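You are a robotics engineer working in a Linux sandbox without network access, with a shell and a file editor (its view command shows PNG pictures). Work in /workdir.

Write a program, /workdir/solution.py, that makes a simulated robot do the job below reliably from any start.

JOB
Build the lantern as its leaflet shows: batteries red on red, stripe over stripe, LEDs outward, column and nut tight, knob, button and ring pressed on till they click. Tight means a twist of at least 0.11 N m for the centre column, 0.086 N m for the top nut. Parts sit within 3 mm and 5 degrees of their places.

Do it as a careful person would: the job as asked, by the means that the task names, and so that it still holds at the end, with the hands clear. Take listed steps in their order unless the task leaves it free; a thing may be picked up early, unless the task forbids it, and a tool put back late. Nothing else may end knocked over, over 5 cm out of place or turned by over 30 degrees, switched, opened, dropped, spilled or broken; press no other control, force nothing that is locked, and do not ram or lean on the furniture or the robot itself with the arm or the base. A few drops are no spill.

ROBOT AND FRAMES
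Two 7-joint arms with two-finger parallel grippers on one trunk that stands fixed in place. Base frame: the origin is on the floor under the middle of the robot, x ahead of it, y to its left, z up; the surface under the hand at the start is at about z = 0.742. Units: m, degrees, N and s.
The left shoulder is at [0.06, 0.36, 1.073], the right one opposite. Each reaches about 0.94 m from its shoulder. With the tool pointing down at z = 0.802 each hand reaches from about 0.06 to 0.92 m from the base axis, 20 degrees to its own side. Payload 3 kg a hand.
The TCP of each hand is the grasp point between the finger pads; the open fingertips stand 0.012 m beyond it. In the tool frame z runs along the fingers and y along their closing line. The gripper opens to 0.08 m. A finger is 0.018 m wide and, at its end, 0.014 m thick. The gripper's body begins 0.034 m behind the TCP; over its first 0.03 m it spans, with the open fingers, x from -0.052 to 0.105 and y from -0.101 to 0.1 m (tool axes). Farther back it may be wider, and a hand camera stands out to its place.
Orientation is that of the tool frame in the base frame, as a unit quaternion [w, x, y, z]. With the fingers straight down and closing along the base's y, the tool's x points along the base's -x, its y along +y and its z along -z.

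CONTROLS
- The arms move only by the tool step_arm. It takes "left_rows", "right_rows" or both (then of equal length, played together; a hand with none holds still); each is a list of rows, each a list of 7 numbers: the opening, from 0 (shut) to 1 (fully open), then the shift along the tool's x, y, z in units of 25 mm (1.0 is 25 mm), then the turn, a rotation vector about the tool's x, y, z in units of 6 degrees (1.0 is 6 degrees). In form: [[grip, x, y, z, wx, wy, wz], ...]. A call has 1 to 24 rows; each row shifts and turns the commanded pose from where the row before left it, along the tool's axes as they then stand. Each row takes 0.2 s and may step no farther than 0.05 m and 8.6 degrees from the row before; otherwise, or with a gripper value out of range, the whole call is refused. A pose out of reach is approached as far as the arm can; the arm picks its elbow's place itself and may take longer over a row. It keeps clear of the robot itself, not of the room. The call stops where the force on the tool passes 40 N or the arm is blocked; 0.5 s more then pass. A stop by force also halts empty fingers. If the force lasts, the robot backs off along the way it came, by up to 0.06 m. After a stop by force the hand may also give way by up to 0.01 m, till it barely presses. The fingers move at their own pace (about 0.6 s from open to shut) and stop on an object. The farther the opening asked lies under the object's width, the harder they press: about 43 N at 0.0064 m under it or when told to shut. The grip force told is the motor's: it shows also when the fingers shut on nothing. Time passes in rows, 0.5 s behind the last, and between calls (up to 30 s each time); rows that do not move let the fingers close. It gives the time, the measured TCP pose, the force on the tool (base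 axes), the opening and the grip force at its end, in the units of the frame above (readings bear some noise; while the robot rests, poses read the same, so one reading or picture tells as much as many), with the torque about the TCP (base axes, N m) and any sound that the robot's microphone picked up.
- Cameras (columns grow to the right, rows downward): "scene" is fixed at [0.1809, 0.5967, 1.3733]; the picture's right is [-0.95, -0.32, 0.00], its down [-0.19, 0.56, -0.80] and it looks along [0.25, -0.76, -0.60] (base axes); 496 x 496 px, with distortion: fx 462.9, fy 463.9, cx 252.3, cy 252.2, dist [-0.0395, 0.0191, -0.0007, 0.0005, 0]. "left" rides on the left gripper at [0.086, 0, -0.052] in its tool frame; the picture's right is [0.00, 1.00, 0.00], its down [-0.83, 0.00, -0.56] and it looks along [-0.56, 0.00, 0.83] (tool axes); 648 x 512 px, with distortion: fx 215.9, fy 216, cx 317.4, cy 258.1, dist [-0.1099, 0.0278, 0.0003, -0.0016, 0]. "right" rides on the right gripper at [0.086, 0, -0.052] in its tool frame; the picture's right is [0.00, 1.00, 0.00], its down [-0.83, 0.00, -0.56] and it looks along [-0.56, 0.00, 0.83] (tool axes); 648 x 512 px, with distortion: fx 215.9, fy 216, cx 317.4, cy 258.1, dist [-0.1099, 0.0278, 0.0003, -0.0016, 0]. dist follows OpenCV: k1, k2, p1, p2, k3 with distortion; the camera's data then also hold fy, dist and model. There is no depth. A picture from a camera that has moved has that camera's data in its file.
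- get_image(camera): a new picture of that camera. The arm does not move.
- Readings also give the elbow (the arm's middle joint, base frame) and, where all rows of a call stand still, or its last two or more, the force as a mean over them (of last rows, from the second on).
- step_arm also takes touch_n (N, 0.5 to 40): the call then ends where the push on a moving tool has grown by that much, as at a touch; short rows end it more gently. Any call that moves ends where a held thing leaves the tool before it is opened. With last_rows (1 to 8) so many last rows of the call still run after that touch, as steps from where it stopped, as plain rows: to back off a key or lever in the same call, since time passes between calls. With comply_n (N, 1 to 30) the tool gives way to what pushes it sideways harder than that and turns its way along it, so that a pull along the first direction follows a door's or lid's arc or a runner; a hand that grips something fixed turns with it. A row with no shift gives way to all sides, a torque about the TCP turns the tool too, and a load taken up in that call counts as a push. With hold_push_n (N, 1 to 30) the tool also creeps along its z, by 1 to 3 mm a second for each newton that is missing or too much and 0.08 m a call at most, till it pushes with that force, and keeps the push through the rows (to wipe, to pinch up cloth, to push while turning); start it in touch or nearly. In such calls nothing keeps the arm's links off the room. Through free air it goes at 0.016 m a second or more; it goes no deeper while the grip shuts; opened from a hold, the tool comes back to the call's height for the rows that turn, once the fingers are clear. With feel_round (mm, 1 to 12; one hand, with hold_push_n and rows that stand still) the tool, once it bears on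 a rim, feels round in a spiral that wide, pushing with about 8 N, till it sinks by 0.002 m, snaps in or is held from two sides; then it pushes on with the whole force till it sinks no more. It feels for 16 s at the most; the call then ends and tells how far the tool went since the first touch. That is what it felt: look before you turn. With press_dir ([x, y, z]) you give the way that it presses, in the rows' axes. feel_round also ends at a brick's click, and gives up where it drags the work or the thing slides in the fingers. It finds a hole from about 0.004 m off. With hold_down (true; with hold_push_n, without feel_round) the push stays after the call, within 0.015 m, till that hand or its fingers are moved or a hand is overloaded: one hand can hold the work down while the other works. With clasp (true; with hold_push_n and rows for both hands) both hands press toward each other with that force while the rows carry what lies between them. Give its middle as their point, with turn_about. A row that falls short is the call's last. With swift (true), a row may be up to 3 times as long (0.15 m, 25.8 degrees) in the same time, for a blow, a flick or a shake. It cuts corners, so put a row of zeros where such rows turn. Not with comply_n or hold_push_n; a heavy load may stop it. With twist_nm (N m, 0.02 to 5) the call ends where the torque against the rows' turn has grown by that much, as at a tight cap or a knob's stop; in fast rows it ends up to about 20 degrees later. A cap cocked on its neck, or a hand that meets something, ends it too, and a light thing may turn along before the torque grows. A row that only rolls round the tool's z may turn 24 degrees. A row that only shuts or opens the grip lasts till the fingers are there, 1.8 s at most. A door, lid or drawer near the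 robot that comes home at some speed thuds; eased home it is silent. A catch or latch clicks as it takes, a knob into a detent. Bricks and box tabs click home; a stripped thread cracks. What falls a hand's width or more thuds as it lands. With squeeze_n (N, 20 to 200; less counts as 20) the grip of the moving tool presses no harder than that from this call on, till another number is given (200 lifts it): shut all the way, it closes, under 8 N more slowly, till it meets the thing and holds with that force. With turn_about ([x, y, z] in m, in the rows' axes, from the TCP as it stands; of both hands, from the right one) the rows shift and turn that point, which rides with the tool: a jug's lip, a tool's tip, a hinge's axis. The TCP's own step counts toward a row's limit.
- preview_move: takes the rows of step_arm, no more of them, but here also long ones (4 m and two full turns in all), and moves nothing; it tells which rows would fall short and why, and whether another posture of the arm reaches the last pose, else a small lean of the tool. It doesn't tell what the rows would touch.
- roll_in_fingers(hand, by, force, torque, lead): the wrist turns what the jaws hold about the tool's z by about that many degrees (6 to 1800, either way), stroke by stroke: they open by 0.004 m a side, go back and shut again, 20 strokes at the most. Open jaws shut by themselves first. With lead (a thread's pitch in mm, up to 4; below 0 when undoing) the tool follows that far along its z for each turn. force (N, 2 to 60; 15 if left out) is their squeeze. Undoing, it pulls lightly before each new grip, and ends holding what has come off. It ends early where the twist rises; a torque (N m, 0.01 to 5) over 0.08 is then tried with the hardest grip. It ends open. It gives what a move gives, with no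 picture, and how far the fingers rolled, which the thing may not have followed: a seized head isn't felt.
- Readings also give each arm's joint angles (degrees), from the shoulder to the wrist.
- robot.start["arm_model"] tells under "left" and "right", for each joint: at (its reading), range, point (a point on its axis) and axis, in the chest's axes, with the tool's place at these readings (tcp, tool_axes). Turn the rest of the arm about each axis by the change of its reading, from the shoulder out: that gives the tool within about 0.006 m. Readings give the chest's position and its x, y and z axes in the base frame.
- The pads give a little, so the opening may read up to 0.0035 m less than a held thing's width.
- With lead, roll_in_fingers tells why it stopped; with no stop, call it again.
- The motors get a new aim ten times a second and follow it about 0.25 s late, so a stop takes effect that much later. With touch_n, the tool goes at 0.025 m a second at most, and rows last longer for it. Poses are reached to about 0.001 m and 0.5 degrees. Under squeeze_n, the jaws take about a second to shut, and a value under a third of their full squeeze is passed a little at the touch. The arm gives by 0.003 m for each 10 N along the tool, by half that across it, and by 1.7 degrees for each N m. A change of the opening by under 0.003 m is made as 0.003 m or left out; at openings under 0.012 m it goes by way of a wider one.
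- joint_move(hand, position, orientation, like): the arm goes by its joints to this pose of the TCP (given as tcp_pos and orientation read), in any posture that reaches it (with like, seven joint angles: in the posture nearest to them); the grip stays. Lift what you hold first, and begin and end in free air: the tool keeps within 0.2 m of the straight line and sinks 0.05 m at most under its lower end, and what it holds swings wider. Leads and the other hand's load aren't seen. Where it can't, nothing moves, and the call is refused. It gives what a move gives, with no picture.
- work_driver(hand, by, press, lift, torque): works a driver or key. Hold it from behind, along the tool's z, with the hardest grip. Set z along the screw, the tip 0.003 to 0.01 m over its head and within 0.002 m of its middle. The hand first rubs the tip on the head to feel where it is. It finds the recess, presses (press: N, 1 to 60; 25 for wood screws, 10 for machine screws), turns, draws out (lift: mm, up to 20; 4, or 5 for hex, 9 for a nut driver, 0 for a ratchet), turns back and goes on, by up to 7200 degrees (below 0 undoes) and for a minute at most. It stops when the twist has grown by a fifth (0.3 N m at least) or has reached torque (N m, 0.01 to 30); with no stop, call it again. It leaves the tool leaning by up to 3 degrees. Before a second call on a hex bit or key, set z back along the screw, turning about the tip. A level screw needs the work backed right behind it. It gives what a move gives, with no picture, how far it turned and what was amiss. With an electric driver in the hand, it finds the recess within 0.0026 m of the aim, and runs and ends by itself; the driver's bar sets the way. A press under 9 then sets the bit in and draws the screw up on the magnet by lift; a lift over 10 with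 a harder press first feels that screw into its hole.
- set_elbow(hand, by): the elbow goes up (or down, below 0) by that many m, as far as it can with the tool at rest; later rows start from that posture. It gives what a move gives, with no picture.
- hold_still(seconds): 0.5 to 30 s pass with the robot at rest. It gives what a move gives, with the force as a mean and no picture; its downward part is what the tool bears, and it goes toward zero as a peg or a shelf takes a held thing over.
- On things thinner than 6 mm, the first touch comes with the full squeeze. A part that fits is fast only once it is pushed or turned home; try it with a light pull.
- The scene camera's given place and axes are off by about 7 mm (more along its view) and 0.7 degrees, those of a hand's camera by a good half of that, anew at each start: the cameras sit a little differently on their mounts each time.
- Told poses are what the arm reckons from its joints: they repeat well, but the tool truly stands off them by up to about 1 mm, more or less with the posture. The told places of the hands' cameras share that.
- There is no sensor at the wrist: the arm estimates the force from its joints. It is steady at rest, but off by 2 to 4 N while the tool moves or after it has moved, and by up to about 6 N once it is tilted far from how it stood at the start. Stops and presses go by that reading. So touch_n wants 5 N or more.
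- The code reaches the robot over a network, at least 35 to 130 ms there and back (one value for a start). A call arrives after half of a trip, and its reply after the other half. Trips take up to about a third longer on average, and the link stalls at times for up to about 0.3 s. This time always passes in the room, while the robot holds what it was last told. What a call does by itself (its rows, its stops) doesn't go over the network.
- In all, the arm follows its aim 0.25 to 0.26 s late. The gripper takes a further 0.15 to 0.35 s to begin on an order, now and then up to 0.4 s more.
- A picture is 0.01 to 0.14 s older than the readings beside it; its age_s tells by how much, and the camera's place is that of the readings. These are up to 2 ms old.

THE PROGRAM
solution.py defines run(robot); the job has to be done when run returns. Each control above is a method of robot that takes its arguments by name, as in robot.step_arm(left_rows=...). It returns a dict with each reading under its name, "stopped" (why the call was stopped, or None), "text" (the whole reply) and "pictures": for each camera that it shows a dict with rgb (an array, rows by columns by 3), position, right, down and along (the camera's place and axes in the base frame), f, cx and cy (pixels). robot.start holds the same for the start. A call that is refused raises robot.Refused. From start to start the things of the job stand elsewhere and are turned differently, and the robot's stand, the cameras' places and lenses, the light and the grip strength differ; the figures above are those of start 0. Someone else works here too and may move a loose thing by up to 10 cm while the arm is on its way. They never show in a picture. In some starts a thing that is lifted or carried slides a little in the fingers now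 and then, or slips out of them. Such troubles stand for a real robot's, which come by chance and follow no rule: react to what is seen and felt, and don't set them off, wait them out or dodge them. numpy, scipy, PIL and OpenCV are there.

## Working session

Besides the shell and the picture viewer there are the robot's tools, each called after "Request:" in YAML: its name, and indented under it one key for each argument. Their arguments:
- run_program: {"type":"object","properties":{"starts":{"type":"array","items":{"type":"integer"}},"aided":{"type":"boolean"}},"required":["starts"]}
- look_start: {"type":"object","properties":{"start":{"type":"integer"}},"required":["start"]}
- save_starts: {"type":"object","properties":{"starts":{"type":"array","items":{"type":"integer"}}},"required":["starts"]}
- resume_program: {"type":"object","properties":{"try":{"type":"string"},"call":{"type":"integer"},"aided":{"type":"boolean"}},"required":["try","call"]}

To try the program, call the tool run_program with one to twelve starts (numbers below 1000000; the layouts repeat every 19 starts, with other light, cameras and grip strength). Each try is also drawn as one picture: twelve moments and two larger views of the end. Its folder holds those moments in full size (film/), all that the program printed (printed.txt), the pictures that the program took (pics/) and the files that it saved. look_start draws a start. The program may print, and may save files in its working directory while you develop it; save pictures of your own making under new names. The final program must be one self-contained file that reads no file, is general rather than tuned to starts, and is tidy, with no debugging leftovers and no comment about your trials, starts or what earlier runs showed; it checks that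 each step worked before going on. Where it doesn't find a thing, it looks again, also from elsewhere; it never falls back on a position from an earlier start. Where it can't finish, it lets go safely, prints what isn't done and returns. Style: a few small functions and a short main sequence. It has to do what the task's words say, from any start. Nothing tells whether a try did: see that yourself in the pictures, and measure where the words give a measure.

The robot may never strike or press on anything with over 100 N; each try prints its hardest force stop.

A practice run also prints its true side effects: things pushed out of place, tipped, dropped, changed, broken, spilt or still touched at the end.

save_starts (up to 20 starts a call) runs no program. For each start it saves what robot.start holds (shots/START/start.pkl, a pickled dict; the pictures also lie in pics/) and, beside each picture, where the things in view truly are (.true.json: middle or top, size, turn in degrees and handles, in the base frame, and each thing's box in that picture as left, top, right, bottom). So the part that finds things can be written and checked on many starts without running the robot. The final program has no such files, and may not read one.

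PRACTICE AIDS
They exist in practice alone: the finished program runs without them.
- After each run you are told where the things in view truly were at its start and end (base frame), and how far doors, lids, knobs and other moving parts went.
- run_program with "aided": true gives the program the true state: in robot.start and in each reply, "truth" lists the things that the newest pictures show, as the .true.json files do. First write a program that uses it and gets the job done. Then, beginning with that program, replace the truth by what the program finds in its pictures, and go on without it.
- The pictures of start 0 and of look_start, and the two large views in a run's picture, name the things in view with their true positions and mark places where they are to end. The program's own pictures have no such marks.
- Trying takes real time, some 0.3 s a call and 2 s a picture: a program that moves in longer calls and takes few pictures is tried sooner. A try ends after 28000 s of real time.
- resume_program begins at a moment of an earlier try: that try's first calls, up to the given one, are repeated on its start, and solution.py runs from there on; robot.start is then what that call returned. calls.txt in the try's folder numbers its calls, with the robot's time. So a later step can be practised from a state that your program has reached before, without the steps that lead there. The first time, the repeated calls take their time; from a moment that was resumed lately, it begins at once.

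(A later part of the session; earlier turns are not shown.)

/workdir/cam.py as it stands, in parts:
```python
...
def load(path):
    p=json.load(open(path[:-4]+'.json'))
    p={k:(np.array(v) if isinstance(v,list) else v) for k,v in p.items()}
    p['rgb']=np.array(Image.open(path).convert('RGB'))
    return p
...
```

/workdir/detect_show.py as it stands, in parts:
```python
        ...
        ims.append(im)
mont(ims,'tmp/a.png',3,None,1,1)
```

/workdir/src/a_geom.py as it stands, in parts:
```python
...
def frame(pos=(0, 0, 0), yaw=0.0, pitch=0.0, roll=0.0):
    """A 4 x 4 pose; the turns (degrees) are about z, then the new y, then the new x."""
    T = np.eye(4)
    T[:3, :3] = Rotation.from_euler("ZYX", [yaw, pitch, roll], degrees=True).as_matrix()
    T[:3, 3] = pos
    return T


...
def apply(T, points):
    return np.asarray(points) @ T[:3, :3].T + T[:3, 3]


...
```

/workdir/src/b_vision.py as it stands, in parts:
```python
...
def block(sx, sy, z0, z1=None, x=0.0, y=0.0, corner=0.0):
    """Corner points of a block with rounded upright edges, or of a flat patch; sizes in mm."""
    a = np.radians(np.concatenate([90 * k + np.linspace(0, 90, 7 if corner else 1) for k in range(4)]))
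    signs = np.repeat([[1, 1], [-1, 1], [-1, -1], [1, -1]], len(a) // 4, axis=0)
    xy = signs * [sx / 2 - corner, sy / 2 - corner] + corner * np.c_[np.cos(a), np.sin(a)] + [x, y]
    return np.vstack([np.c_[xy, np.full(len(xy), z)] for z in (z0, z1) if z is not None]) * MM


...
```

```bash
cd /workdir && cat src/c_parts.py src/d_arm.py
```

```text
# ---------------------------------------------------------------- the things (mm, from the middle of their foot)

@dataclass
class Kind:
    looks: list             # convex pieces, each with the colour step at its outline
    body: list              # blocks (sx, sy, z0, z1, corner, x, y) that it fills
    key: tuple = None       # a flat outline and its colour step, by which it is searched
    yaws: tuple = (0,)      # turns of the key that are tried
    faces: int = 1          # turns that the key cannot tell apart
    least: float = 0.45     # the score from which it counts as found


def round_body(diameter, z0, z1, x=0.0, y=0.0):
    return diameter, diameter, z0, z1, diameter / 2, x, y


SOCKETS = [(31, 31), (-31, 31), (-31, -31), (31, -31)]
BOARD_SLOTS, ROD_HOLES, COLUMN_HOLE = (63, 21, -21, -63), (105, 63, 21, -21), -67
SHEET = frame(pitch=-60) @ frame((0.15, 0, 0))
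RING_AT_REST = frame((0, 0, 0.0055), 0, -9)
RING = [(cylinder(18, 0), YELLOW), (cylinder(12, 0), -YELLOW),
        (apply(frame(pitch=90), cylinder(8.5, 17, 32)), YELLOW)]

KINDS = {
    "mat": Kind([(block(666, 830, 0), -WARM)],
                [(2000, 200, 0, 900, 0, 0, -650), (200, 2000, 0, 900, 0, 450), (700, 400, 0, 110, 0, 100, 670)],
                (block(666, 830, 0), -WARM), least=0),
    "leaflet": Kind([(apply(SHEET, block(300, 420, 0)), LIGHT)], [(200, 420, 0, 10, 0, 100)],
                    (block(24, 420, 0, x=12), LIGHT), tuple(range(-24, 25, 2)), least=0),
    "rod rack": Kind([(block(52, 258, 0, 6), WARM)], [(52, 258, 0, 6), (24, 212, 0, 30, 0, 0, 19), round_body(7, 0, 20, 4, -111)],
                     (block(52, 258, 6), WARM), (-6, -3, 0, 3, 6), least=0.3),
    "board rack": Kind([(block(52, 162, 0, 6), WARM)], [(52, 162, 0, 6), (18, 158, 0, 19)],
                       (block(52, 162, 6), WARM), (-6, -3, 0, 3, 6), least=0.3),
    "deck": Kind([(block(99.2, 99.2, 0, 35.3, corner=15.6), GREEN), (cylinder(25.7, 35.3, 49.4), LIGHT),
                  (cylinder(4.25, 49.4), DARK), (cylinder(2.65, 35.3, 43.8, y=40), RED)]
                 + [(block(14.9, 2.45, 49.4, y=y), DARK) for y in (15, -15)]
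                 + [(block(2.45, 14.9, 49.4, x=x), DARK) for x in (15, -15)]
                 + [(cylinder(3.1, 50.7, x=x, y=y), DARK) for x, y in SOCKETS],
                 [(100, 100, 0, 37, 15), round_body(52, 0, 51), round_body(6, 0, 46, 0, 40), round_body(6, 0, 46, 0, -40)]
                 + [round_body(13, 0, 52, x, y) for x, y in SOCKETS],
                 (block(99, 99, 28, corner=15), GREEN), tuple(range(0, 90, 9)), 4, 0.3),
    "hood": Kind([(np.vstack([cylinder(54, 0, 7), cylinder(17.5, 26)]), GREEN), (cylinder(4.3, 26), DARK)],
                 [round_body(108, 0, 9), round_body(72, 0, 16), round_body(36, 0, 28)], (cylinder(54, 5), GREEN), least=0.3),
    "base": Kind([(np.vstack([block(99, 99, 0, 10.5, corner=15), block(92, 92, 19, corner=11)]), GREEN),
                  (cylinder(6.9, 15), RED), (cylinder(4.5, 15), DARK),
                  (block(12, 18, 4, x=25, y=19.3), RED), (block(12, 18, 4, x=25, y=-19.3), RED)],
                 [(100, 100, 0, 20, 15)], (block(97, 97, 12, corner=14), GREEN), tuple(range(0, 90, 9)), 4, 0.3),
    "battery": Kind([(block(65, 22, 0, 35), -BLUE), (block(13, 22, 0, 35, x=26), RED)], [(65, 22, 0, 36)],
                    (cylinder(11, 26, x=26), RED), faces=24),
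    "retainer": Kind([(cylinder(25, 0, 13), LIGHT), (cylinder(7.5, 13), DARK)], [round_body(50, 0, 14)],
                     (cylinder(25, 11), LIGHT)),
    "ring": Kind([(apply(RING_AT_REST, corners), colour) for corners, colour in RING],
                 [round_body(37, 0, 11), (18, 18, 0, 18, 0, 24)], (cylinder(18, 5), YELLOW), faces=18),
    "nut": Kind([(cylinder(14.7, 0, 11), DARK)], [round_body(30, 0, 12)], (cylinder(14.7, 8), DARK)),
    "button": Kind([(cylinder(7, 0, 13), RED)], [round_body(14, 0, 14)], (cylinder(7.5, 8), RED)),
    "knob": Kind([(cylinder(8.5, 0, 12), DARK)], [round_body(17, 0, 14)], (cylinder(9, 8), DARK)),
    "globe": Kind([(cylinder(29, 0, 91), LIGHT), (cylinder(29.2, 91), RIDGE), (cylinder(26.3, 91), -RIDGE)],
                  [round_body(58, 0, 92)], (cylinder(30.5, 91), RIDGE), least=0.2),
    "board": Kind([(block(1.6, 14, 0, 70), LIGHT)], [(4, 15, 0, 70)]),
    "rod": Kind([(cylinder(3, 0, 91), None)], [round_body(7, 0, 91)]),
    "column": Kind([(cylinder(3.5, 0, 54), None), (cylinder(8, 54, 116), None), (cylinder(3.5, 135, 176), None)],
                   [round_body(8, 0, 176), round_body(18, 54, 135)]),
}
# ---------------------------------------------------------------- room to move

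TABLE = 0.742


def lattice(x0, x1, y0, y1, z0, z1, step):
    """Points on the faces of a box; sizes in mm."""
    axes = [np.linspace(a, b, int(np.ceil(abs(b - a) / step)) + 1) for a, b in ((x0, x1), (y0, y1), (z0, z1))]
    points = np.stack(np.meshgrid(*axes), -1).reshape(-1, 3)
    return points[((points == [x0, y0, z0]) | (points == [x1, y1, z1])).any(1)] * MM


@functools.cache
def hand_points(opening):
    """Points on the hand's surface, in the tool's frame."""
    half = opening / 2 / MM
    finger = np.vstack([lattice(-9, 9, half, half + 14.2, -6, 12, 4), lattice(-10, 10, half, half + 21, -14, -6, 6),
                        lattice(-11, 11, half, half + 27, -34, -14, 7)])
    body = [lattice(-21, 21, -101, 101, -45, -34, 8), lattice(-32, 32, -101, 101, -95, -60, 12),
            lattice(-52, -25, -17, 17, -75, -41, 7), lattice(70, 107, -23, 23, -85, -42, 10),
            lattice(30, 70, -12, 12, -100, -70, 12), lattice(-50, 50, -50, 50, -260, -100, 25)]
    return np.vstack([finger, finger * [1, -1, 1]] + body)


class Solid:
    """A block with rounded upright edges that a hand must keep off; sizes in mm."""

    def __init__(self, pose, sx, sy, z0, z1, corner=0.0, x=0.0, y=0.0):
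        self.pose = pose @ frame(np.array([x, y, (z0 + z1) / 2]) * MM)
        self.half, self.corner = np.array([sx, sy, z1 - z0]) / 2 * MM, corner * MM

    def distance(self, points):
        beyond = np.abs((points - self.pose[:3, 3]) @ self.pose[:3, :3]) - self.half
        flat = beyond[:, :2] + self.corner
        side = norm(np.maximum(flat, 0)) + np.minimum(flat.max(1), 0) - self.corner
        return np.hypot(np.maximum(side, 0), np.maximum(beyond[:, 2], 0)) + np.minimum(np.maximum(side, beyond[:, 2]), 0)


def clearance(tool, points, solids, enough=0.03):
    """How near the points, which ride with the tool, come to any of the solids."""
    near = [s for s in solids if s.distance(apply(tool, [[0, 0, -0.09]]))[0] < 0.28]
    points = apply(tool, points)
    return min([enough] + [s.distance(points).min() for s in near])


# ---------------------------------------------------------------- arms

def pointing(pos, yaw=0.0, lean=0.0, sway=0.0):
    """Tool pose with the fingers down; a lean takes the wrist back from the camera's side, a sway to a finger's side."""
    return frame(pos, yaw, 180 - lean, sway)


def heading(tool):
    return np.degrees(np.arctan2(-tool[0, 1], tool[1, 1]))


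def between(a, b, step=0.04, turn=8.0, spin=0.0):
    """Poses on the straight way from a to b, without a; spin is the part of the turn that is about the vertical."""
    rotation = Rotation.from_matrix(a[:3, :3].T @ (frame(yaw=-spin) @ b)[:3, :3]).as_rotvec()
    shift = b[:3, 3] - a[:3, 3]
    count = max(1, int(np.ceil(max(norm(shift) / step, (np.degrees(norm(rotation)) + abs(spin)) / turn))))
    poses = []
    for t in np.arange(1, count + 1) / count:
        poses.append(frame(yaw=spin * t) @ a @ twist([0, 0, 0, *rotation * t]))
        poses[-1][:3, 3] = a[:3, 3] + shift * t
    return poses


class Chain:
    """An arm's joints, to tell what it reaches with ease."""

    def __init__(self, model, chest, side):
        self.rest, self.limits = np.array(model["at"]), np.array(model["range"])
        self.points, self.axes = np.array(model["point"]) + chest, np.array(model["axis"])
        self.tool = frame(np.array(model["tcp"]) + chest)
        self.tool[:3, :3] = Rotation.from_matrix(np.array(model["tool_axes"]).T).as_matrix()
        self.sign = 1 if side == "right" else -1

    def bearing(self, tool):
        offset = tool[:3, 3] - self.points[0]
        return np.degrees(np.arctan2(offset[1], offset[0]))

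    def wound(self, tool):
        """The tool's heading, counted the way round that the wrist can turn."""
        middle = self.bearing(tool) + 45 * self.sign
        return middle + wrap(heading(tool) - middle)

    def forward(self, joints):
        T, points, axes = np.eye(4), [], []
        for point, axis, angle in zip(self.points, self.axes, np.radians(joints - self.rest)):
            points.append(apply(T, point))
            axes.append(T[:3, :3] @ axis)
            turn = twist([0, 0, 0, *axis * angle])
            turn[:3, 3] = point - turn[:3, :3] @ point
            T = T @ turn
        return T @ self.tool, np.array(points), np.array(axes)

    def solve(self, tool):
        """Joint angles for a tool pose with the elbow up, or None."""
        bearing = self.bearing(tool)
        joints = np.array([self.sign * bearing, 25, 0, 105, 0, 50, self.sign * (bearing - self.wound(tool))])
        for _ in range(25):
            now, points, axes = self.forward(joints)
            error = np.r_[tool[:3, 3] - now[:3, 3], 0.3 * cv2.Rodrigues(tool[:3, :3] @ now[:3, :3].T)[0].ravel()]
            if norm(error) < 0.001:
                return joints
            J = np.vstack([np.cross(axes, now[:3, 3] - points).T, 0.3 * axes.T]) * [1, 1, 0, 1, 1, 1, 1]
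            step = np.degrees(J.T @ np.linalg.solve(J @ J.T + 1e-4 * np.eye(6), error))
            joints = joints + step / max(1, np.abs(step).max() / 25)
        return None

    def ease(self, tool):
        """Degrees left to the nearest joint limit, stretched elbow or straight wrist; below 0 if out of reach."""
        joints = self.solve(tool)
        if joints is None:
            return -90.0
        return min((joints - self.limits[:, 0]).min(), (self.limits[:, 1] - joints).min(), joints[3] - 30, joints[5] - 5)


class Arm:
    def __init__(self, robot, side):
        self.robot, self.side = robot, side
        self.chain = Chain(robot.start["arm_model"][side], np.array(robot.start["chest position"]), side)
        self.home = pointing((0.33, -0.37 * self.chain.sign, 1.13))
        self.mount = CAMERA
        self.read(robot.start)
        self.aim, self.opening = self.pose, 0.08

    def read(self, reply):
        self.reply = reply
        w, x, y, z = reply[self.side + "_orientation"]
        self.pose = frame(reply[self.side + "_tcp_pos"])
        self.pose[:3, :3] = Rotation.from_quat([x, y, z, w]).as_matrix()
        self.force = np.array(reply[self.side + "_force"], float)
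        self.width = reply[self.side + "_gripper_width"]
        self.joints = np.array(reply[self.side + "_joint angles"], float)
        return reply

    def row(self, a, b):
        d = inv(a) @ b
        turn = Rotation.from_matrix(d[:3, :3]).as_rotvec(degrees=True)
        return [float(v) for v in (self.opening / 0.08, *d[:3, 3] / 0.025, *turn / 6)]

    def follow(self, poses, **options):
        """Leads the tool through the poses; False if it was stopped on the way."""
        for i in range(0, len(poses), 24):
            part = poses[i:i + 24]
            rows = [self.row(a, b) for a, b in zip([self.aim] + part, part)]
            reply = self.read(self.robot.step_arm(**{self.side + "_rows": rows}, **options))
            self.aim = self.pose if reply["stopped"] or "hold_push_n" in options else part[-1]
            if reply["stopped"]:
                return False
        return True

    def way(self, targets, **pace):
        poses = []
        for a, b in zip([self.aim] + list(targets), targets):
            poses += between(a, b, spin=self.chain.wound(b) - self.chain.wound(a), **pace)
        return poses

    def move(self, *targets, step=0.04, turn=8.0, **options):
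        return self.follow(self.way(targets, step=step, turn=turn) + [targets[-1]] * 2, **options)

    def grip(self, opening, **options):
        self.opening = opening
        self.follow([self.aim], **options)

    def look(self):
        picture = self.robot.get_image(camera=self.side)["pictures"][self.side]
        return View(picture, self.pose, self.width, self.mount)
```

```bash
cd /workdir && cat src/e_find.py logrobot.py dev.py exp6.py build.sh detect_test.py
```

```text
# ---------------------------------------------------------------- finding things

CELL = 0.002
GRID = np.stack(np.meshgrid(np.arange(0.16, 1.14, CELL), np.arange(-0.70, 0.56, CELL), [TABLE], indexing="ij"), -1)[:, :, 0]


def sharpness(view, points):
    """How well a view shows the points: best from near and from straight above."""
    offset = view.camera[:3, 3] - points
    return (offset[..., 2] / norm(offset)) ** 3 / norm(offset) ** 2


def edge_field(views, colour, height, covers):
    """The direction of the colour's rise all over the table at a height, as the views agree on it."""
    points = GRID + [0, 0, height]
    total, weights = 0, 1e-3
    for view in views:
        seen = apply(inv(view.camera), points)
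        uv = view.pixels(seen)
        weight = cv2.erode(view.sample(uv, view.open_pixels(covers)), np.ones((5, 5))) * (seen[..., 2] > 0.02)
        weight = weight * sharpness(view, points)
        rise = np.stack(np.gradient(cv2.GaussianBlur(view.sample(uv) @ colour, (0, 0), 0.9)), -1)
        total = total + rise * (weight / np.sqrt((rise ** 2).sum(-1) + 3.0 ** 2))[..., None]
        weights = weights + weight
    return (total / weights[..., None]).astype(np.float32)


def outline_match(field, corners):
    """For each cell, how much of a flat outline around it lies on edges that rise inward."""
    a, b = corners[:, :2] / CELL, np.roll(corners[:, :2], -1, 0) / CELL
    half = int(np.abs(a).max()) + 2
    kernel = np.zeros((2 * half + 1, 2 * half + 1, 2), np.float32)
    for p, q in zip(a, b):
        count = int(norm(q - p) * 2) + 1
        cells = np.round(np.linspace(p, q, count + 1)[:-1]).astype(int) + half
        np.add.at(kernel, (cells[:, 0], cells[:, 1]), np.array([p[1] - q[1], q[0] - p[0]]) / count)
    return sum(cv2.filter2D(field[..., k], -1, kernel[..., k], borderType=cv2.BORDER_CONSTANT) for k in (0, 1)) / norm(b - a).sum()


def edge_support(views, masks, pieces, pose, reach):
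    """The mean strength of the edges along the pieces' outlines, each piece counting alike."""
    steps = [find_edges(view, [piece], inv(view.camera) @ pose, reach, mask)[3]
             for view, mask in zip(views, masks) for piece in pieces]
    return np.mean([np.clip(s, 0, 15).sum() / max(len(s), 1) for s in steps])


def best_views(views, pose, covers, count=2):
    def worth(view):
        shown = view.sample(view.project(apply(pose, cylinder(25, 10)))[None], view.open_pixels(covers)).mean()
        return shown * sharpness(view, pose[:3, 3])
    return sorted(views, key=worth)[-count:]


def search(kind, views, allowed, covers, tries=3):
    """The likeliest pose of a thing of this kind within the allowed cells, and how well it matches there."""
    corners, colour = kind.key
    pivot = frame((*corners[:, :2].mean(0), 0))
    field = edge_field(views, colour, corners[0, 2], covers)
    matches = np.array([outline_match(field, apply(frame(yaw=yaw) @ inv(pivot), corners)) for yaw in kind.yaws])
    match, results = matches.max(0) * allowed, []
    for _ in range(tries):
        cell = np.unravel_index(np.argmax(match), match.shape)
        pose = frame(GRID[cell], kind.yaws[np.argmax(matches[:, cell[0], cell[1]])]) @ inv(pivot)
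        near = best_views(views, pose, covers)
        masks = [view.open_pixels(covers) for view in near]
        for reach in (4, 1.5):
            pose = max((pose @ pivot @ frame(yaw=360 * k / kind.faces) @ inv(pivot) for k in range(kind.faces)),
                       key=lambda p: edge_support(near, masks, kind.looks, p, reach))
            pose, share = fit_standing(near, kind.looks, pose, covers, reaches=(reach + 2, 3, 2))
        results.append((np.sqrt(max(match[cell], 0)) * share, pose))
        match[norm(GRID - GRID[cell]) < 0.015] = 0
    score, pose = max(results, key=lambda result: result[0])
    search.results=results
    return pose, score


def kind_of(name):
    return KINDS[name.rstrip(" 1234")]


def solids_of(name, pose):
    solids = [Solid(pose, *body) for body in kind_of(name).body]
    return solids + [Solid(pose @ SHEET, 304, 424, -150, 3)] * (name == "leaflet")


def covers_of(name, pose):
    if name in ("mat", "globe"):
        return []
    bodies = [(*body, 0, 0, 0)[:7] for body in kind_of(name).body]
    covers = [block(sx, sy, z0, z1, x, y, corner) for sx, sy, z0, z1, corner, x, y in bodies]
    if name == "leaflet":
        covers = [np.vstack(covers + [kind_of(name).looks[0][0]])]
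    return [apply(pose, corners) for corners in covers]


class Scene(dict):
    """The poses of the things, by name."""

    def solids(self, *without):
        return [solid for name, pose in self.items() if name not in without for solid in solids_of(name, pose)]

    def covers(self, *without):
        return [cover for name, pose in self.items() if name not in without for cover in covers_of(name, pose)]

    def free_cells(self, *without, gap=0.004):
        """Cells of the table that the known things leave free."""
        points = GRID.reshape(-1, 3) + [0, 0, 0.003]
        free = Solid(self["mat"], 666, 930, -10, 10, y=-50).distance(points) < 0
        for solid in self.solids(*without):
            near = free & (norm(points - solid.pose[:3, 3]) < norm(solid.half) + gap)
            free[near] = solid.distance(points[near]) > gap
        return free.reshape(GRID.shape[:2])

    def find(self, name, views, allowed=None):
        """Looks for a thing all over the table and notes its pose; False if it does not show."""
        allowed = self.free_cells(name) if allowed is None else allowed
        pose, score = search(kind_of(name), views, allowed, self.covers(name))
        log("find", name, round(score, 2), sorted(round(r[0], 2) for r in search.results if norm(r[1][:3, 3] - pose[:3, 3]) > 0.02)[-1:], vec(pose)[[0, 1, 5]])
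        if score > kind_of(name).least:
            self[name] = pose
        return score > kind_of(name).least

    def map_table(self, views_by_hand):
        """Finds everything in the hands' first pictures, and with them how each camera sits."""
        views = sum(views_by_hand, [])
        self.find("mat", views, True)
        self.find("leaflet", views, norm(GRID - self["mat"][:3, 3]) < 0.22)
        large = [name for name in ("deck", "hood", "base") if self.find(name, views)]
        for own in views_by_hand:
            mount = calibrate(own, [(KINDS[name].looks, self[name]) for name in large])
            for view in own:
                view.mount = mount
        for name in ("leaflet", *large):
            self[name] = fit_standing(best_views(views, self[name], []), KINDS[name].looks, self[name])[0]
        for name in ("rod rack", "board rack"):
            self.find(name, views)
        for k in range(4):
            self[f"board {k + 1}"] = self["board rack"] @ frame((0, BOARD_SLOTS[k] * MM, 0.006))
            self[f"rod {k + 1}"] = self["rod rack"] @ frame((0, ROD_HOLES[k] * MM, 0.006))
        self["column"] = self["rod rack"] @ frame((0, COLUMN_HOLE * MM, 0.006))
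        for name in ("battery 1", "battery 2", "retainer", "ring", "nut", "button", "knob", "globe"):
            self.find(name, views)

import pickle as _pickle
class Logged:
    def __init__(self, robot):
        self._r = robot; self.start = robot.start; self.Refused = robot.Refused; self.n = 0
        self._f = open('log.pkl', 'wb')
        _pickle.dump(('start', {}, {k: v for k, v in robot.start.items() if k != 'pictures'}), self._f)
    def note(self, name, data):
        with open('notes.pkl','ab') as f: _pickle.dump((name, self.n, data), f)
    def __getattr__(self, name):
        def call(**kw):
            rep = getattr(self._r, name)(**kw)
            self.n += 1
            _pickle.dump((name, kw, {k: v for k, v in rep.items() if k != 'pictures'}), self._f); self._f.flush()
            return rep
        return call
np.set_printoptions(precision=2,suppress=True,linewidth=200)
def vec(T): return np.r_[T[:3,3]*1000,Rotation.from_matrix(T[:3,:3]).as_rotvec(degrees=True)]
def extras(rep):
    return [l for l in rep['text'].split('\n') if not l.startswith(('t:','left_','right_','chest','left joints','right joints','stops so far','truth'))]
def say(A,*a):
    print('#%d'%getattr(A.robot,'n',0),*a, 'pos',np.round((A.pose[:3,3]-[0,0,TABLE])*1000,1),'err',np.round((A.pose[:3,3]-A.aim[:3,3])*1000,1),'F',A.force,'T',A.reply[A.side+'_torque'],'w',A.width,A.reply[A.side+'_grasp_force'],extras(A.reply) or '')
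def truth(robot,name):
    return [frame((*t['centre'][:2],t['foot_top_z'][0]),t['yaw']) for t in robot.start['truth'] if t['name']==name]
def viewpose(target,yaw,lean,dist):
    T=pointing((0,0,0),yaw,lean); C=T@CAMERA
    return moved(T,np.array(target)-C[:3,2]*dist-C[:3,3])
def log(*a): print(*a)
import glob, json, pickle, sys
from PIL import Image
for _f in sorted(glob.glob('/workdir/src/[a-y]_*.py')):
    exec(compile(open(_f).read(), _f, 'exec'))
from mont import mont, pics
from cam import load
np.set_printoptions(precision=2,suppress=True,linewidth=170)
def draw(view, pieces, to_cam, half=110, s=4, centre=None):
    allp=np.vstack([p for p,_ in pieces])
    uv=view.pixels(apply(to_cam,allp)); c=(uv.min(0)+uv.max(0))/2 if centre is None else np.array(centre)
    M=np.array([[s,0,s*(half-c[0])],[0,s,s*(half-c[1])]],float)
    im=cv2.warpAffine(np.ascontiguousarray(view.image[...,:3]),M,(int(2*half*s),int(2*half*s)),flags=cv2.INTER_CUBIC)
    im=np.clip((np.clip(im,0,255)/230.)**0.7*255,0,255).astype('uint8')
    for corners,col in pieces:
        p,uv,n=outline(view,corners,to_cam)
        for a in uv@M[:,:2].T+M[:,2]:
            if np.all(abs(a)<5000): cv2.circle(im,tuple(int(round(v)) for v in a),1 if s>2.5 else 0,(255,0,255),-1)
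    return im
def readlog(run):
    f=open(glob.glob(f'/workdir/runs/{run}*/log.pkl')[0],'rb'); L=[]
    while True:
        try: L.append(pickle.load(f))
        except EOFError: return L
def pose_of(rep,side):
    w,x,y,z=rep[side+'_orientation']; T=frame(rep[side+'_tcp_pos']); T[:3,:3]=Rotation.from_quat([x,y,z,w]).as_matrix(); return T
def views_of(run):
    L=readlog(run); out=[]; I=[i for i,l in enumerate(L) if l[0]=='get_image']
    M={}
    for f,n in zip(pics(run)[-len(I):],I):
        _,side=f.split('/')[-1][:-4].split('_')
        if side=='scene': continue
        k=n-1
        while side+'_tcp_pos' not in L[k][2]: k-=1
        v=View(load(f),pose_of(L[k][2],side),L[k][2][side+'_gripper_width'],CAMERA); v.side=side; v.n=n; v.file=f
        out.append(v)
    for name,n,d in notes(run):
        if name=='mounts':
            for v in out: v.mount=d[v.side]
    return L,out
def vec(T): return np.r_[T[:3,3]*1000,Rotation.from_matrix(T[:3,:3]).as_rotvec(degrees=True)]
def notes(run):
    out=[]
    for g in glob.glob(f'/workdir/runs/{run}*/notes.pkl')[:1]:
        f=open(g,'rb')
        while True:
            try: out.append(pickle.load(f))
            except EOFError: break
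    return out
def log(*a): print(*a)
def run(robot):
    robot=Logged(robot)
    L, R = Arm(robot, 'left'), Arm(robot, 'right')
    R.move(moved(R.aim,(0,0,max(0,1.05-R.aim[2,3]))),R.home)
    for A,spots in ((L,[(0.72,0.16,-20),(0.52,-0.05,-80),(0.50,0.22,0)]),(R,[(0.50,-0.37,0),(0.72,-0.37,20),(0.55,-0.10,80)])):
        A.move(moved(A.aim,(0,0,max(0,1.05-A.aim[2,3]))))
        for x,y,yaw in spots:
            A.move(pointing((x,y,1.045),yaw,-15)); A.look()
        A.move(A.home)
#!/bin/bash
cd /workdir; cat src/[a-y]_*.py "$@" > solution.py
from dev import *
import dev
RUNS=sorted(d.split('/')[-1] for g in (sys.argv[1:] or ['009_','010_']) for d in glob.glob(f'runs/{g}*'))
NAMES={'base':'lantern base','deck':'lantern deck','hood':'lantern hood','battery':'battery','retainer':'board retainer','globe':'clear globe','knob':'dimmer knob','rod':'guard rod','board':'led board'}
def one(r):
    L,V=views_of(r); V=V[:6]; t0=time.time(); tr=L[0][2]['truth']; sc={}
    dev.log=lambda *a:sc.__setitem__(a[1],'%.2f/%.2f'%(a[2],(a[3]+[0])[0]))
    for W in (V[:3],V[3:]):
        m=mount_by_fingers(W[0])
        for v in W: v.mount=m
    S=Scene(); S.map_table([V[:3],V[3:]])
    line=r[9:]+' %.0fs'%(time.time()-t0)
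    for n in list(sc)+['rod 2','board 2']:
        k=n.rstrip(' 1234'); line+='|%s %s'%(k[:3],sc.get(n,''))
        if n not in S: line+=' MISSING'; continue
        p=S[n]
        if k in NAMES:
            t=min([t for t in tr if t['name']==NAMES[k]],key=lambda t:norm(p[:2,3]-t['centre'][:2]))
            line+=' e%.0f'%(norm(p[:2,3]-t['centre'][:2])*1000)
            if k in ('base','deck','battery') and abs(wrap(yaw_of(p)-t['yaw']))>1.5: line+=' y%.0f'%wrap(yaw_of(p)-t['yaw'])
    print(line,flush=True)
    pickle.dump((dict(S),[v.mount for v in V]),open(f'tmp/det_{r}.pkl','wb'))
from multiprocessing import Pool
cv2.setNumThreads(1)
with Pool(2) as P: P.map(one,RUNS,1)
```

```bash
cd /workdir && ls runs tmp start0/pics && python3 - <<'E'
import json,glob
for s in range(19):
    f=glob.glob(f'shots/{s}/pics/*scene*.true.json')
    d=json.load(open(f[0]))
    if s==0: print(json.dumps(d)[:3000])
E
```

```text
runs:
002_start1
003_start0
004_start0
005_start0
006_start0
007_start0
008_start13
008_start7
009_start19
009_start20
010_start21
010_start22
010_start23
010_start24
010_start25
010_start26
010_start27
010_start28
010_start30
010_start35

start0/pics:
000_left.json
000_left.png
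000_right.json
000_right.png
000_scene.json
000_scene.png

tmp:
008_start13.png
008_start7.png
a.png
b.png
ba004.pkl
det_009_start19.pkl
det_009_start20.pkl
det_010_start21.pkl
det_010_start22.pkl
det_010_start23.pkl
det_010_start24.pkl
det_010_start25.pkl
det_010_start26.pkl
det_010_start27.pkl
det_010_start28.pkl
det_010_start30.pkl
det_010_start35.pkl
v008.pkl
{"time_s": 0.0, "things": [{"name": "lantern base", "centre": [0.55, -0.152, 0.752], "size": [0.1, 0.1, 0.02], "yaw": 22.0, "tilt": 0, "foot_top_z": [0.742, 0.762], "box": [176, 239, 222, 273]}, {"name": "battery", "centre": [0.348, -0.056, 0.759], "size": [0.065, 0.022, 0.035], "yaw": -165.0, "tilt": 0, "foot_top_z": [0.742, 0.777], "box": [258, 289, 293, 310]}, {"name": "battery", "centre": [0.427, -0.167, 0.759], "size": [0.065, 0.022, 0.035], "yaw": -133.0, "tilt": 0, "foot_top_z": [0.742, 0.777], "box": [238, 246, 270, 272]}, {"name": "lantern deck", "centre": [0.337, 0.119, 0.768], "size": [0.1, 0.1, 0.052], "yaw": 37.0, "tilt": 0, "foot_top_z": [0.742, 0.794], "box": [218, 334, 290, 407]}, {"name": "led board", "centre": [0.591, 0.168, 0.783], "size": [0.014, 0.002, 0.07], "yaw": -90.0, "tilt": 2, "foot_top_z": [0.748, 0.818], "box": [92, 326, 106, 358]}, {"name": "led board", "centre": [0.589, 0.126, 0.783], "size": [0.014, 0.002, 0.07], "yaw": -90.0, "tilt": 2, "foot_top_z": [0.748, 0.818], "box": [109, 310, 119, 340]}, {"name": "led board", "centre": [0.589, 0.084, 0.783], "size": [0.014, 0.002, 0.07], "yaw": -90.0, "tilt": 2, "foot_top_z": [0.748, 0.818], "box": [122, 295, 131, 324]}, {"name": "led board", "centre": [0.589, 0.042, 0.783], "size": [0.014, 0.002, 0.07], "yaw": -90.0, "tilt": 2, "foot_top_z": [0.748, 0.818], "box": [134, 280, 142, 308]}, {"name": "guard rod", "centre": [0.615, -0.31, 0.794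], "size": [0.006, 0.006, 0.091], "yaw": -90.0, "tilt": 0, "foot_top_z": [0.748, 0.839], "box": [197, 183, 202, 208]}, {"name": "guard rod", "centre": [0.615, -0.352, 0.794], "size": [0.006, 0.006, 0.091], "yaw": -90.0, "tilt": 0, "foot_top_z": [0.748, 0.839], "box": [204, 175, 208, 200]}, {"name": "guard rod", "centre": [0.615, -0.394, 0.794], "size": [0.006, 0.006, 0.091], "yaw": -90.0, "tilt": 0, "foot_top_z": [0.748, 0.839], "box": [211, 168, 214, 192]}, {"name": "guard rod", "centre": [0.615, -0.436, 0.794], "size": [0.006, 0.006, 0.091], "yaw": -90.0, "tilt": 0, "foot_top_z": [0.748, 0.839], "box": [217, 163, 220, 185]}, {"name": "board retainer", "centre": [0.349, -0.345, 0.749], "size": [0.05, 0.05, 0.014], "yaw": 29.0, "tilt": 0, "foot_top_z": [0.742, 0.756], "box": [297, 218, 318, 234]}, {"name": "clear globe", "centre": [0.532, -0.536, 0.788], "size": [0.058, 0.058, 0.092], "yaw": 29.0, "tilt": 0, "foot_top_z": [0.742, 0.834], "box": [249, 147, 271, 187]}, {"name": "lantern hood", "centre": [0.501, -0.361, 0.756], "size": [0.108, 0.108, 0.028], "yaw": -159.0, "tilt": 0, "foot_top_z": [0.742, 0.77], "box": [229, 201, 271, 226]}, {"name": "dimmer knob", "centre": [0.49, 0.056, 0.749], "size": [0.017, 0.017, 0.014], "yaw": -153.0, "tilt": 0, "foot_top_z": [0.742, 0.756], "box": [180, 321, 189, 333]}]}
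```

View /workdir/start0/pics/000_scene.png

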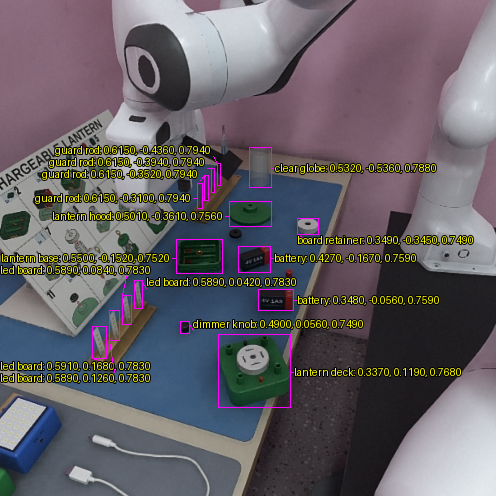

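```bash
cd /workdir && cat mont.py && cat > layouts.py <<'E'
from dev import *
ims=[]
for s in range(19):
    things={}
    for f in glob.glob(f'shots/{s}/pics/*.true.json'):
        for t in json.load(open(f))['things']:
            things[(t['name'],tuple(t['centre']))]=t
    im=np.full((300,400,3),255,'uint8')
    def P(x,y): return (int(180-y*330),int(330-x*330))
    for sy in (0.36,-0.36):
        cv2.circle(im,P(0.06,sy),int(0.80*330),(200,200,255),1)
    for (n,c),t in things.items():
        col={'lantern base':(255,0,0),'lantern deck':(0,160,0),'lantern hood':(0,200,200),'clear globe':(0,0,255)}.get(n,(0,0,0))
        pts=apply(frame(c,t['yaw']),block(t['size'][0]*1000,t['size'][1]*1000,0))
        cv2.polylines(im,[np.array([P(*p[:2]) for p in pts])],True,col,1)
    b=[t for t in things.values() if t['name']=='lantern base']
    cv2.putText(im,f"{s} {b[0]['centre'][:2] if b else ''}",(5,15),0,0.45,(0,0,0),1)
    cv2.rectangle(im,(0,0),(399,299),(128,128,128),1)
    ims.append(im)
ims.append(ims[0]*0)
Image.fromarray(np.vstack([np.hstack(ims[i:i+4]) for i in range(0,20,4)])).save('tmp/a.png')
E
python3 layouts.py
```

```text
import sys,glob,numpy as np,cv2
from PIL import Image
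def mont(fs,out,cols=3,crop=None,s=1,gamma=0.75):
    ims=[]
    for f in fs:
        a=np.array(Image.open(f).convert('RGB')) if isinstance(f,str) else f
        if crop: a=a[crop[1]:crop[3],crop[0]:crop[2]]
        a=np.clip((a/220.)**gamma*255,0,255).astype('uint8')
        if s!=1: a=cv2.resize(a,None,fx=s,fy=s,interpolation=cv2.INTER_CUBIC)
        a=np.ascontiguousarray(a)
        if isinstance(f,str): cv2.putText(a,f.split('/')[-1][:-4],(3,14),0,0.5,(255,255,0),1)
        ims.append(a)
    h=max(a.shape[0] for a in ims); w=max(a.shape[1] for a in ims)
    rows=(len(ims)+cols-1)//cols
    W=np.zeros((rows*h,cols*w,3),'uint8')
    for i,a in enumerate(ims): W[i//cols*h:i//cols*h+a.shape[0],i%cols*w:i%cols*w+a.shape[1]]=a
    Image.fromarray(W).save(out)
def pics(run): return [f for f in sorted(glob.glob(f'runs/{run}*/pics/*.png'),key=lambda f:int(f.split('/')[-1].split('_')[0])) if not f.split('/')[-1].startswith('000')]
```

View /workdir/tmp/a.png

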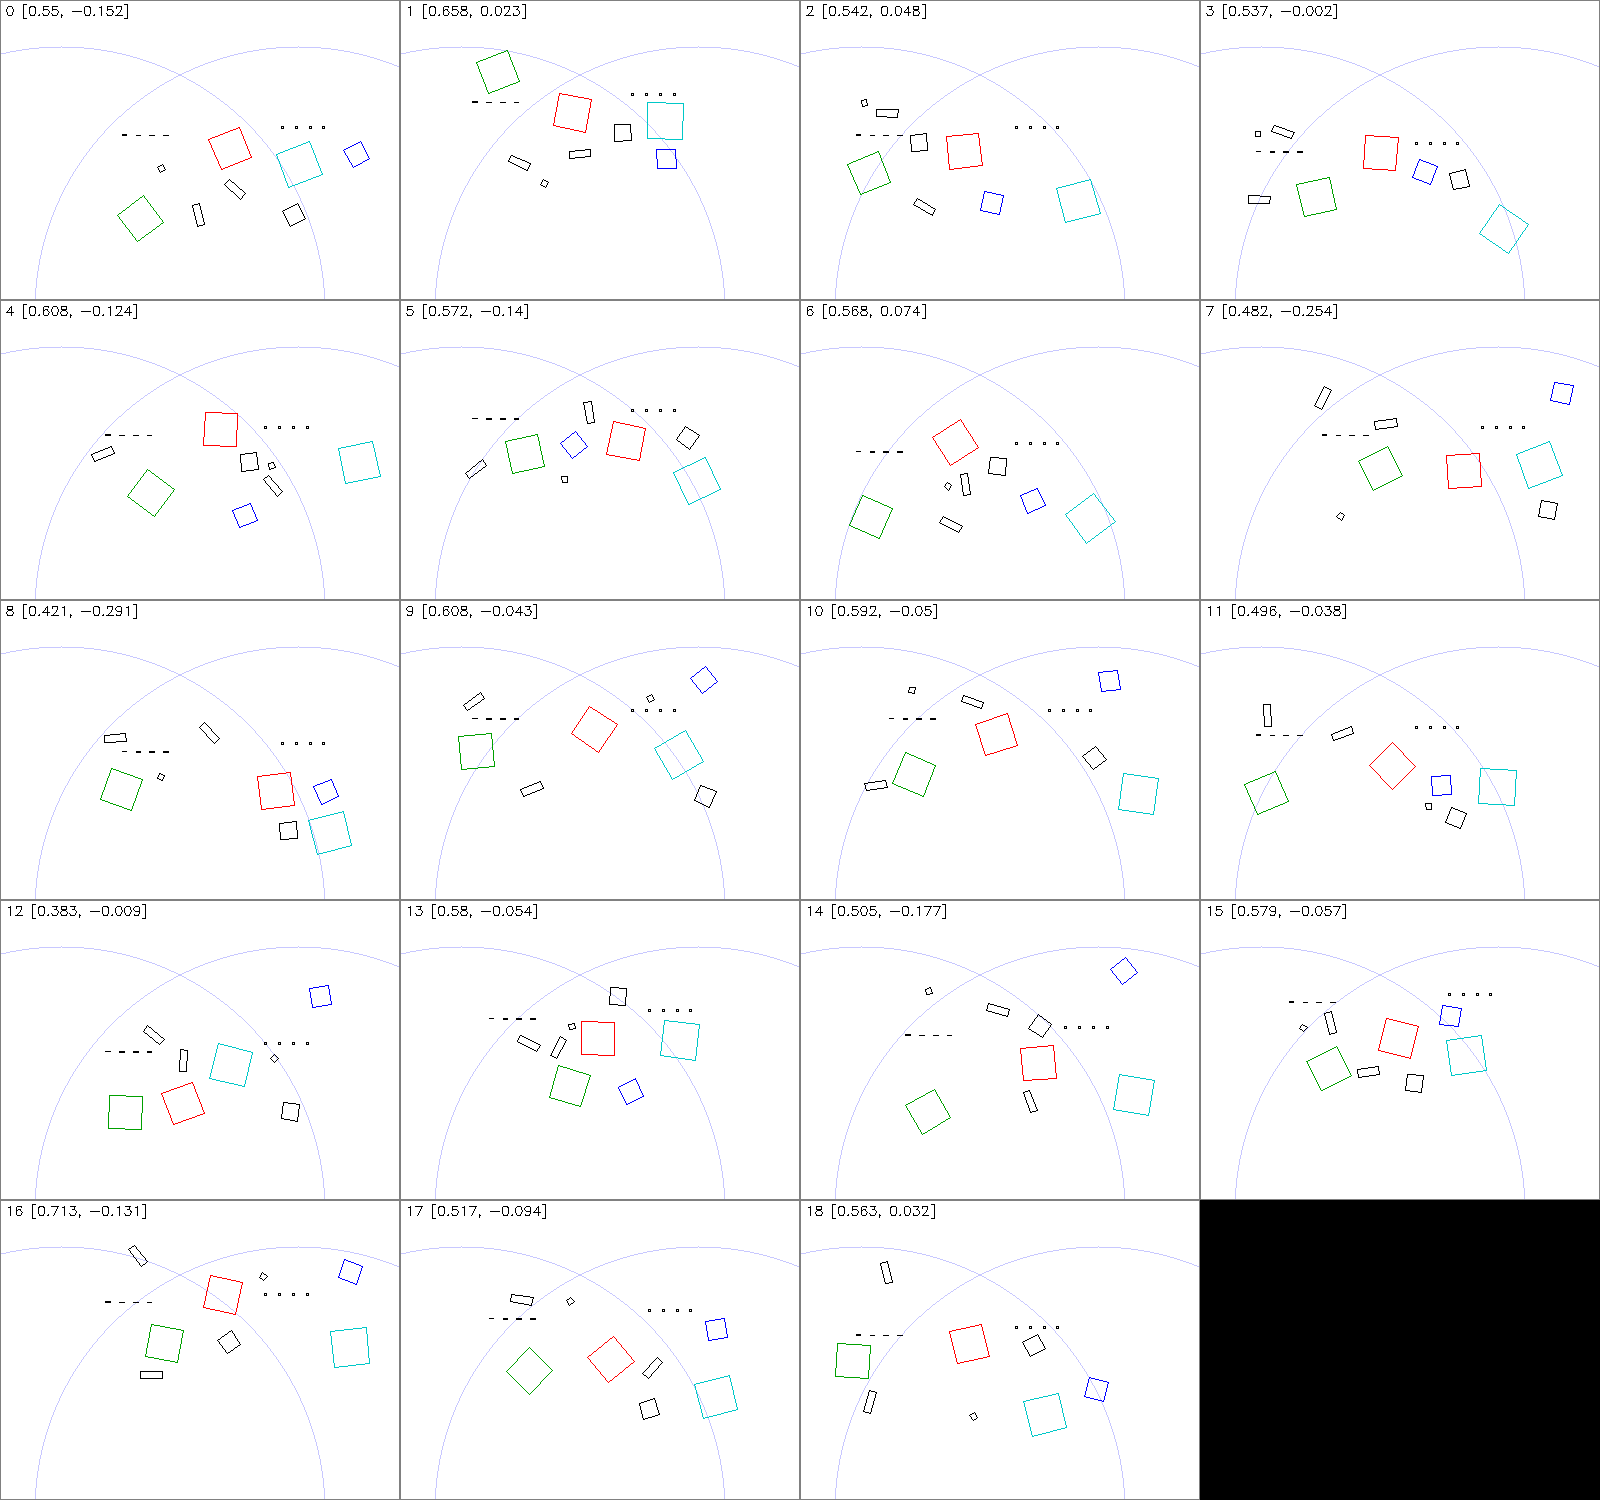

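```bash
cd /workdir && ls old && cat rect.py | head -40 && cat runs/010_start22/calls.txt | head -30 && cat runs/010_start22/printed.txt | head -20 && ls runs/00[2-7]*/pics | head -120 | tr '\n' ' '
```

```text
a_geom.py
b_vision.py
d_arm.py
from dev import *
def loadviews(f):
    out=[]
    for run in pickle.load(open(f,'rb')):
        out.append([])
        for d in run:
            v=View.__new__(View); v.__dict__.update(d); out[-1].append(v)
    return out
def rect(v,origin,eu,ev,ur,vr,s):
    u,w=np.meshgrid(np.arange(*ur,1/s),np.arange(vr[1],vr[0],-1/s))
    P=np.array(origin)+(u[...,None]*np.array(eu)+w[...,None]*np.array(ev))*MM
    im=v.sample(v.project(P))
    im=np.clip((np.clip(im,0,255)/230)**0.7*255,0,255).astype('uint8')
    for k in range(int(np.ceil(ur[0]/10))*10,ur[1],10):
        c=int((k-ur[0])*s); cv2.line(im,(c,0),(c,8),(255,0,0))
        if k%(20 if s>=2.5 else 50)==0: cv2.putText(im,str(k),(c-8,20),0,0.35,(255,0,0))
    for k in range(int(np.ceil(vr[0]/10))*10,vr[1],10):
        c=int((vr[1]-k)*s); cv2.line(im,(0,c),(8,c),(255,0,0)); cv2.putText(im,str(k),(9,c+4),0,0.35,(255,0,0))
    return im
1 2.7 s step_arm
2 4.0 s step_arm
3 6.6 s step_arm
4 6.7 s get_image
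5 9.3 s step_arm
6 9.4 s get_image
7 12.4 s step_arm
8 12.5 s get_image
9 15.1 s step_arm
10 16.3 s step_arm
11 18.3 s step_arm
12 18.4 s get_image
13 20.6 s step_arm
14 20.6 s get_image
15 23.2 s step_arm
16 23.3 s get_image
17 26.8 s step_arm
runs/002_start1/pics: 000_left.json 000_left.png 000_right.json 000_right.png 000_scene.json 000_scene.png  runs/003_start0/pics: 000_left.json 000_left.png 000_right.json 000_right.png 000_scene.json 000_scene.png 005_right.json 005_right.png 007_right.json 007_right.png 009_right.json 009_right.png 011_right.json 011_right.png 013_right.json 013_right.png 016_right.json 016_right.png 018_right.json 018_right.png 020_right.json 020_right.png 022_right.json 022_right.png 025_right.json 025_right.png 027_right.json 027_right.png 029_right.json 029_right.png 031_right.json 031_right.png 034_right.json 034_right.png 036_right.json 036_right.png  runs/004_start0/pics: 000_left.json 000_left.png 000_right.json 000_right.png 000_scene.json 000_scene.png 004_right.json 004_right.png 006_right.json 006_right.png 009_right.json 009_right.png 011_right.json 011_right.png 014_right.json 014_right.png 016_right.json 016_right.png 018_right.json 018_right.png 021_right.json 021_right.png 023_right.json 023_right.png 026_right.json 026_right.png 028_right.json 028_right.png 030_right.json 030_right.png 033_right.json 033_right.png 035_right.json 035_right.png 039_right.json 039_right.png 041_right.json 041_right.png 043_right.json 043_right.png 047_right.json 047_right.png 049_right.json 049_right.png 053_right.json 053_right.png 057_left.json 057_left.png 059_left.json 059_left.png 062_left.json 062_left.png 064_left.json 064_left.png 066_left.json 066_left.png 069_left.json 069_left.png 071_left.json 071_left.png 075_left.json 075_left.png 077_left.json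 077_left.png 079_left.json 079_left.png 082_left.json 082_left.png  runs/005_start0/pics: 000_left.json 000_left.png 000_right.json 
```

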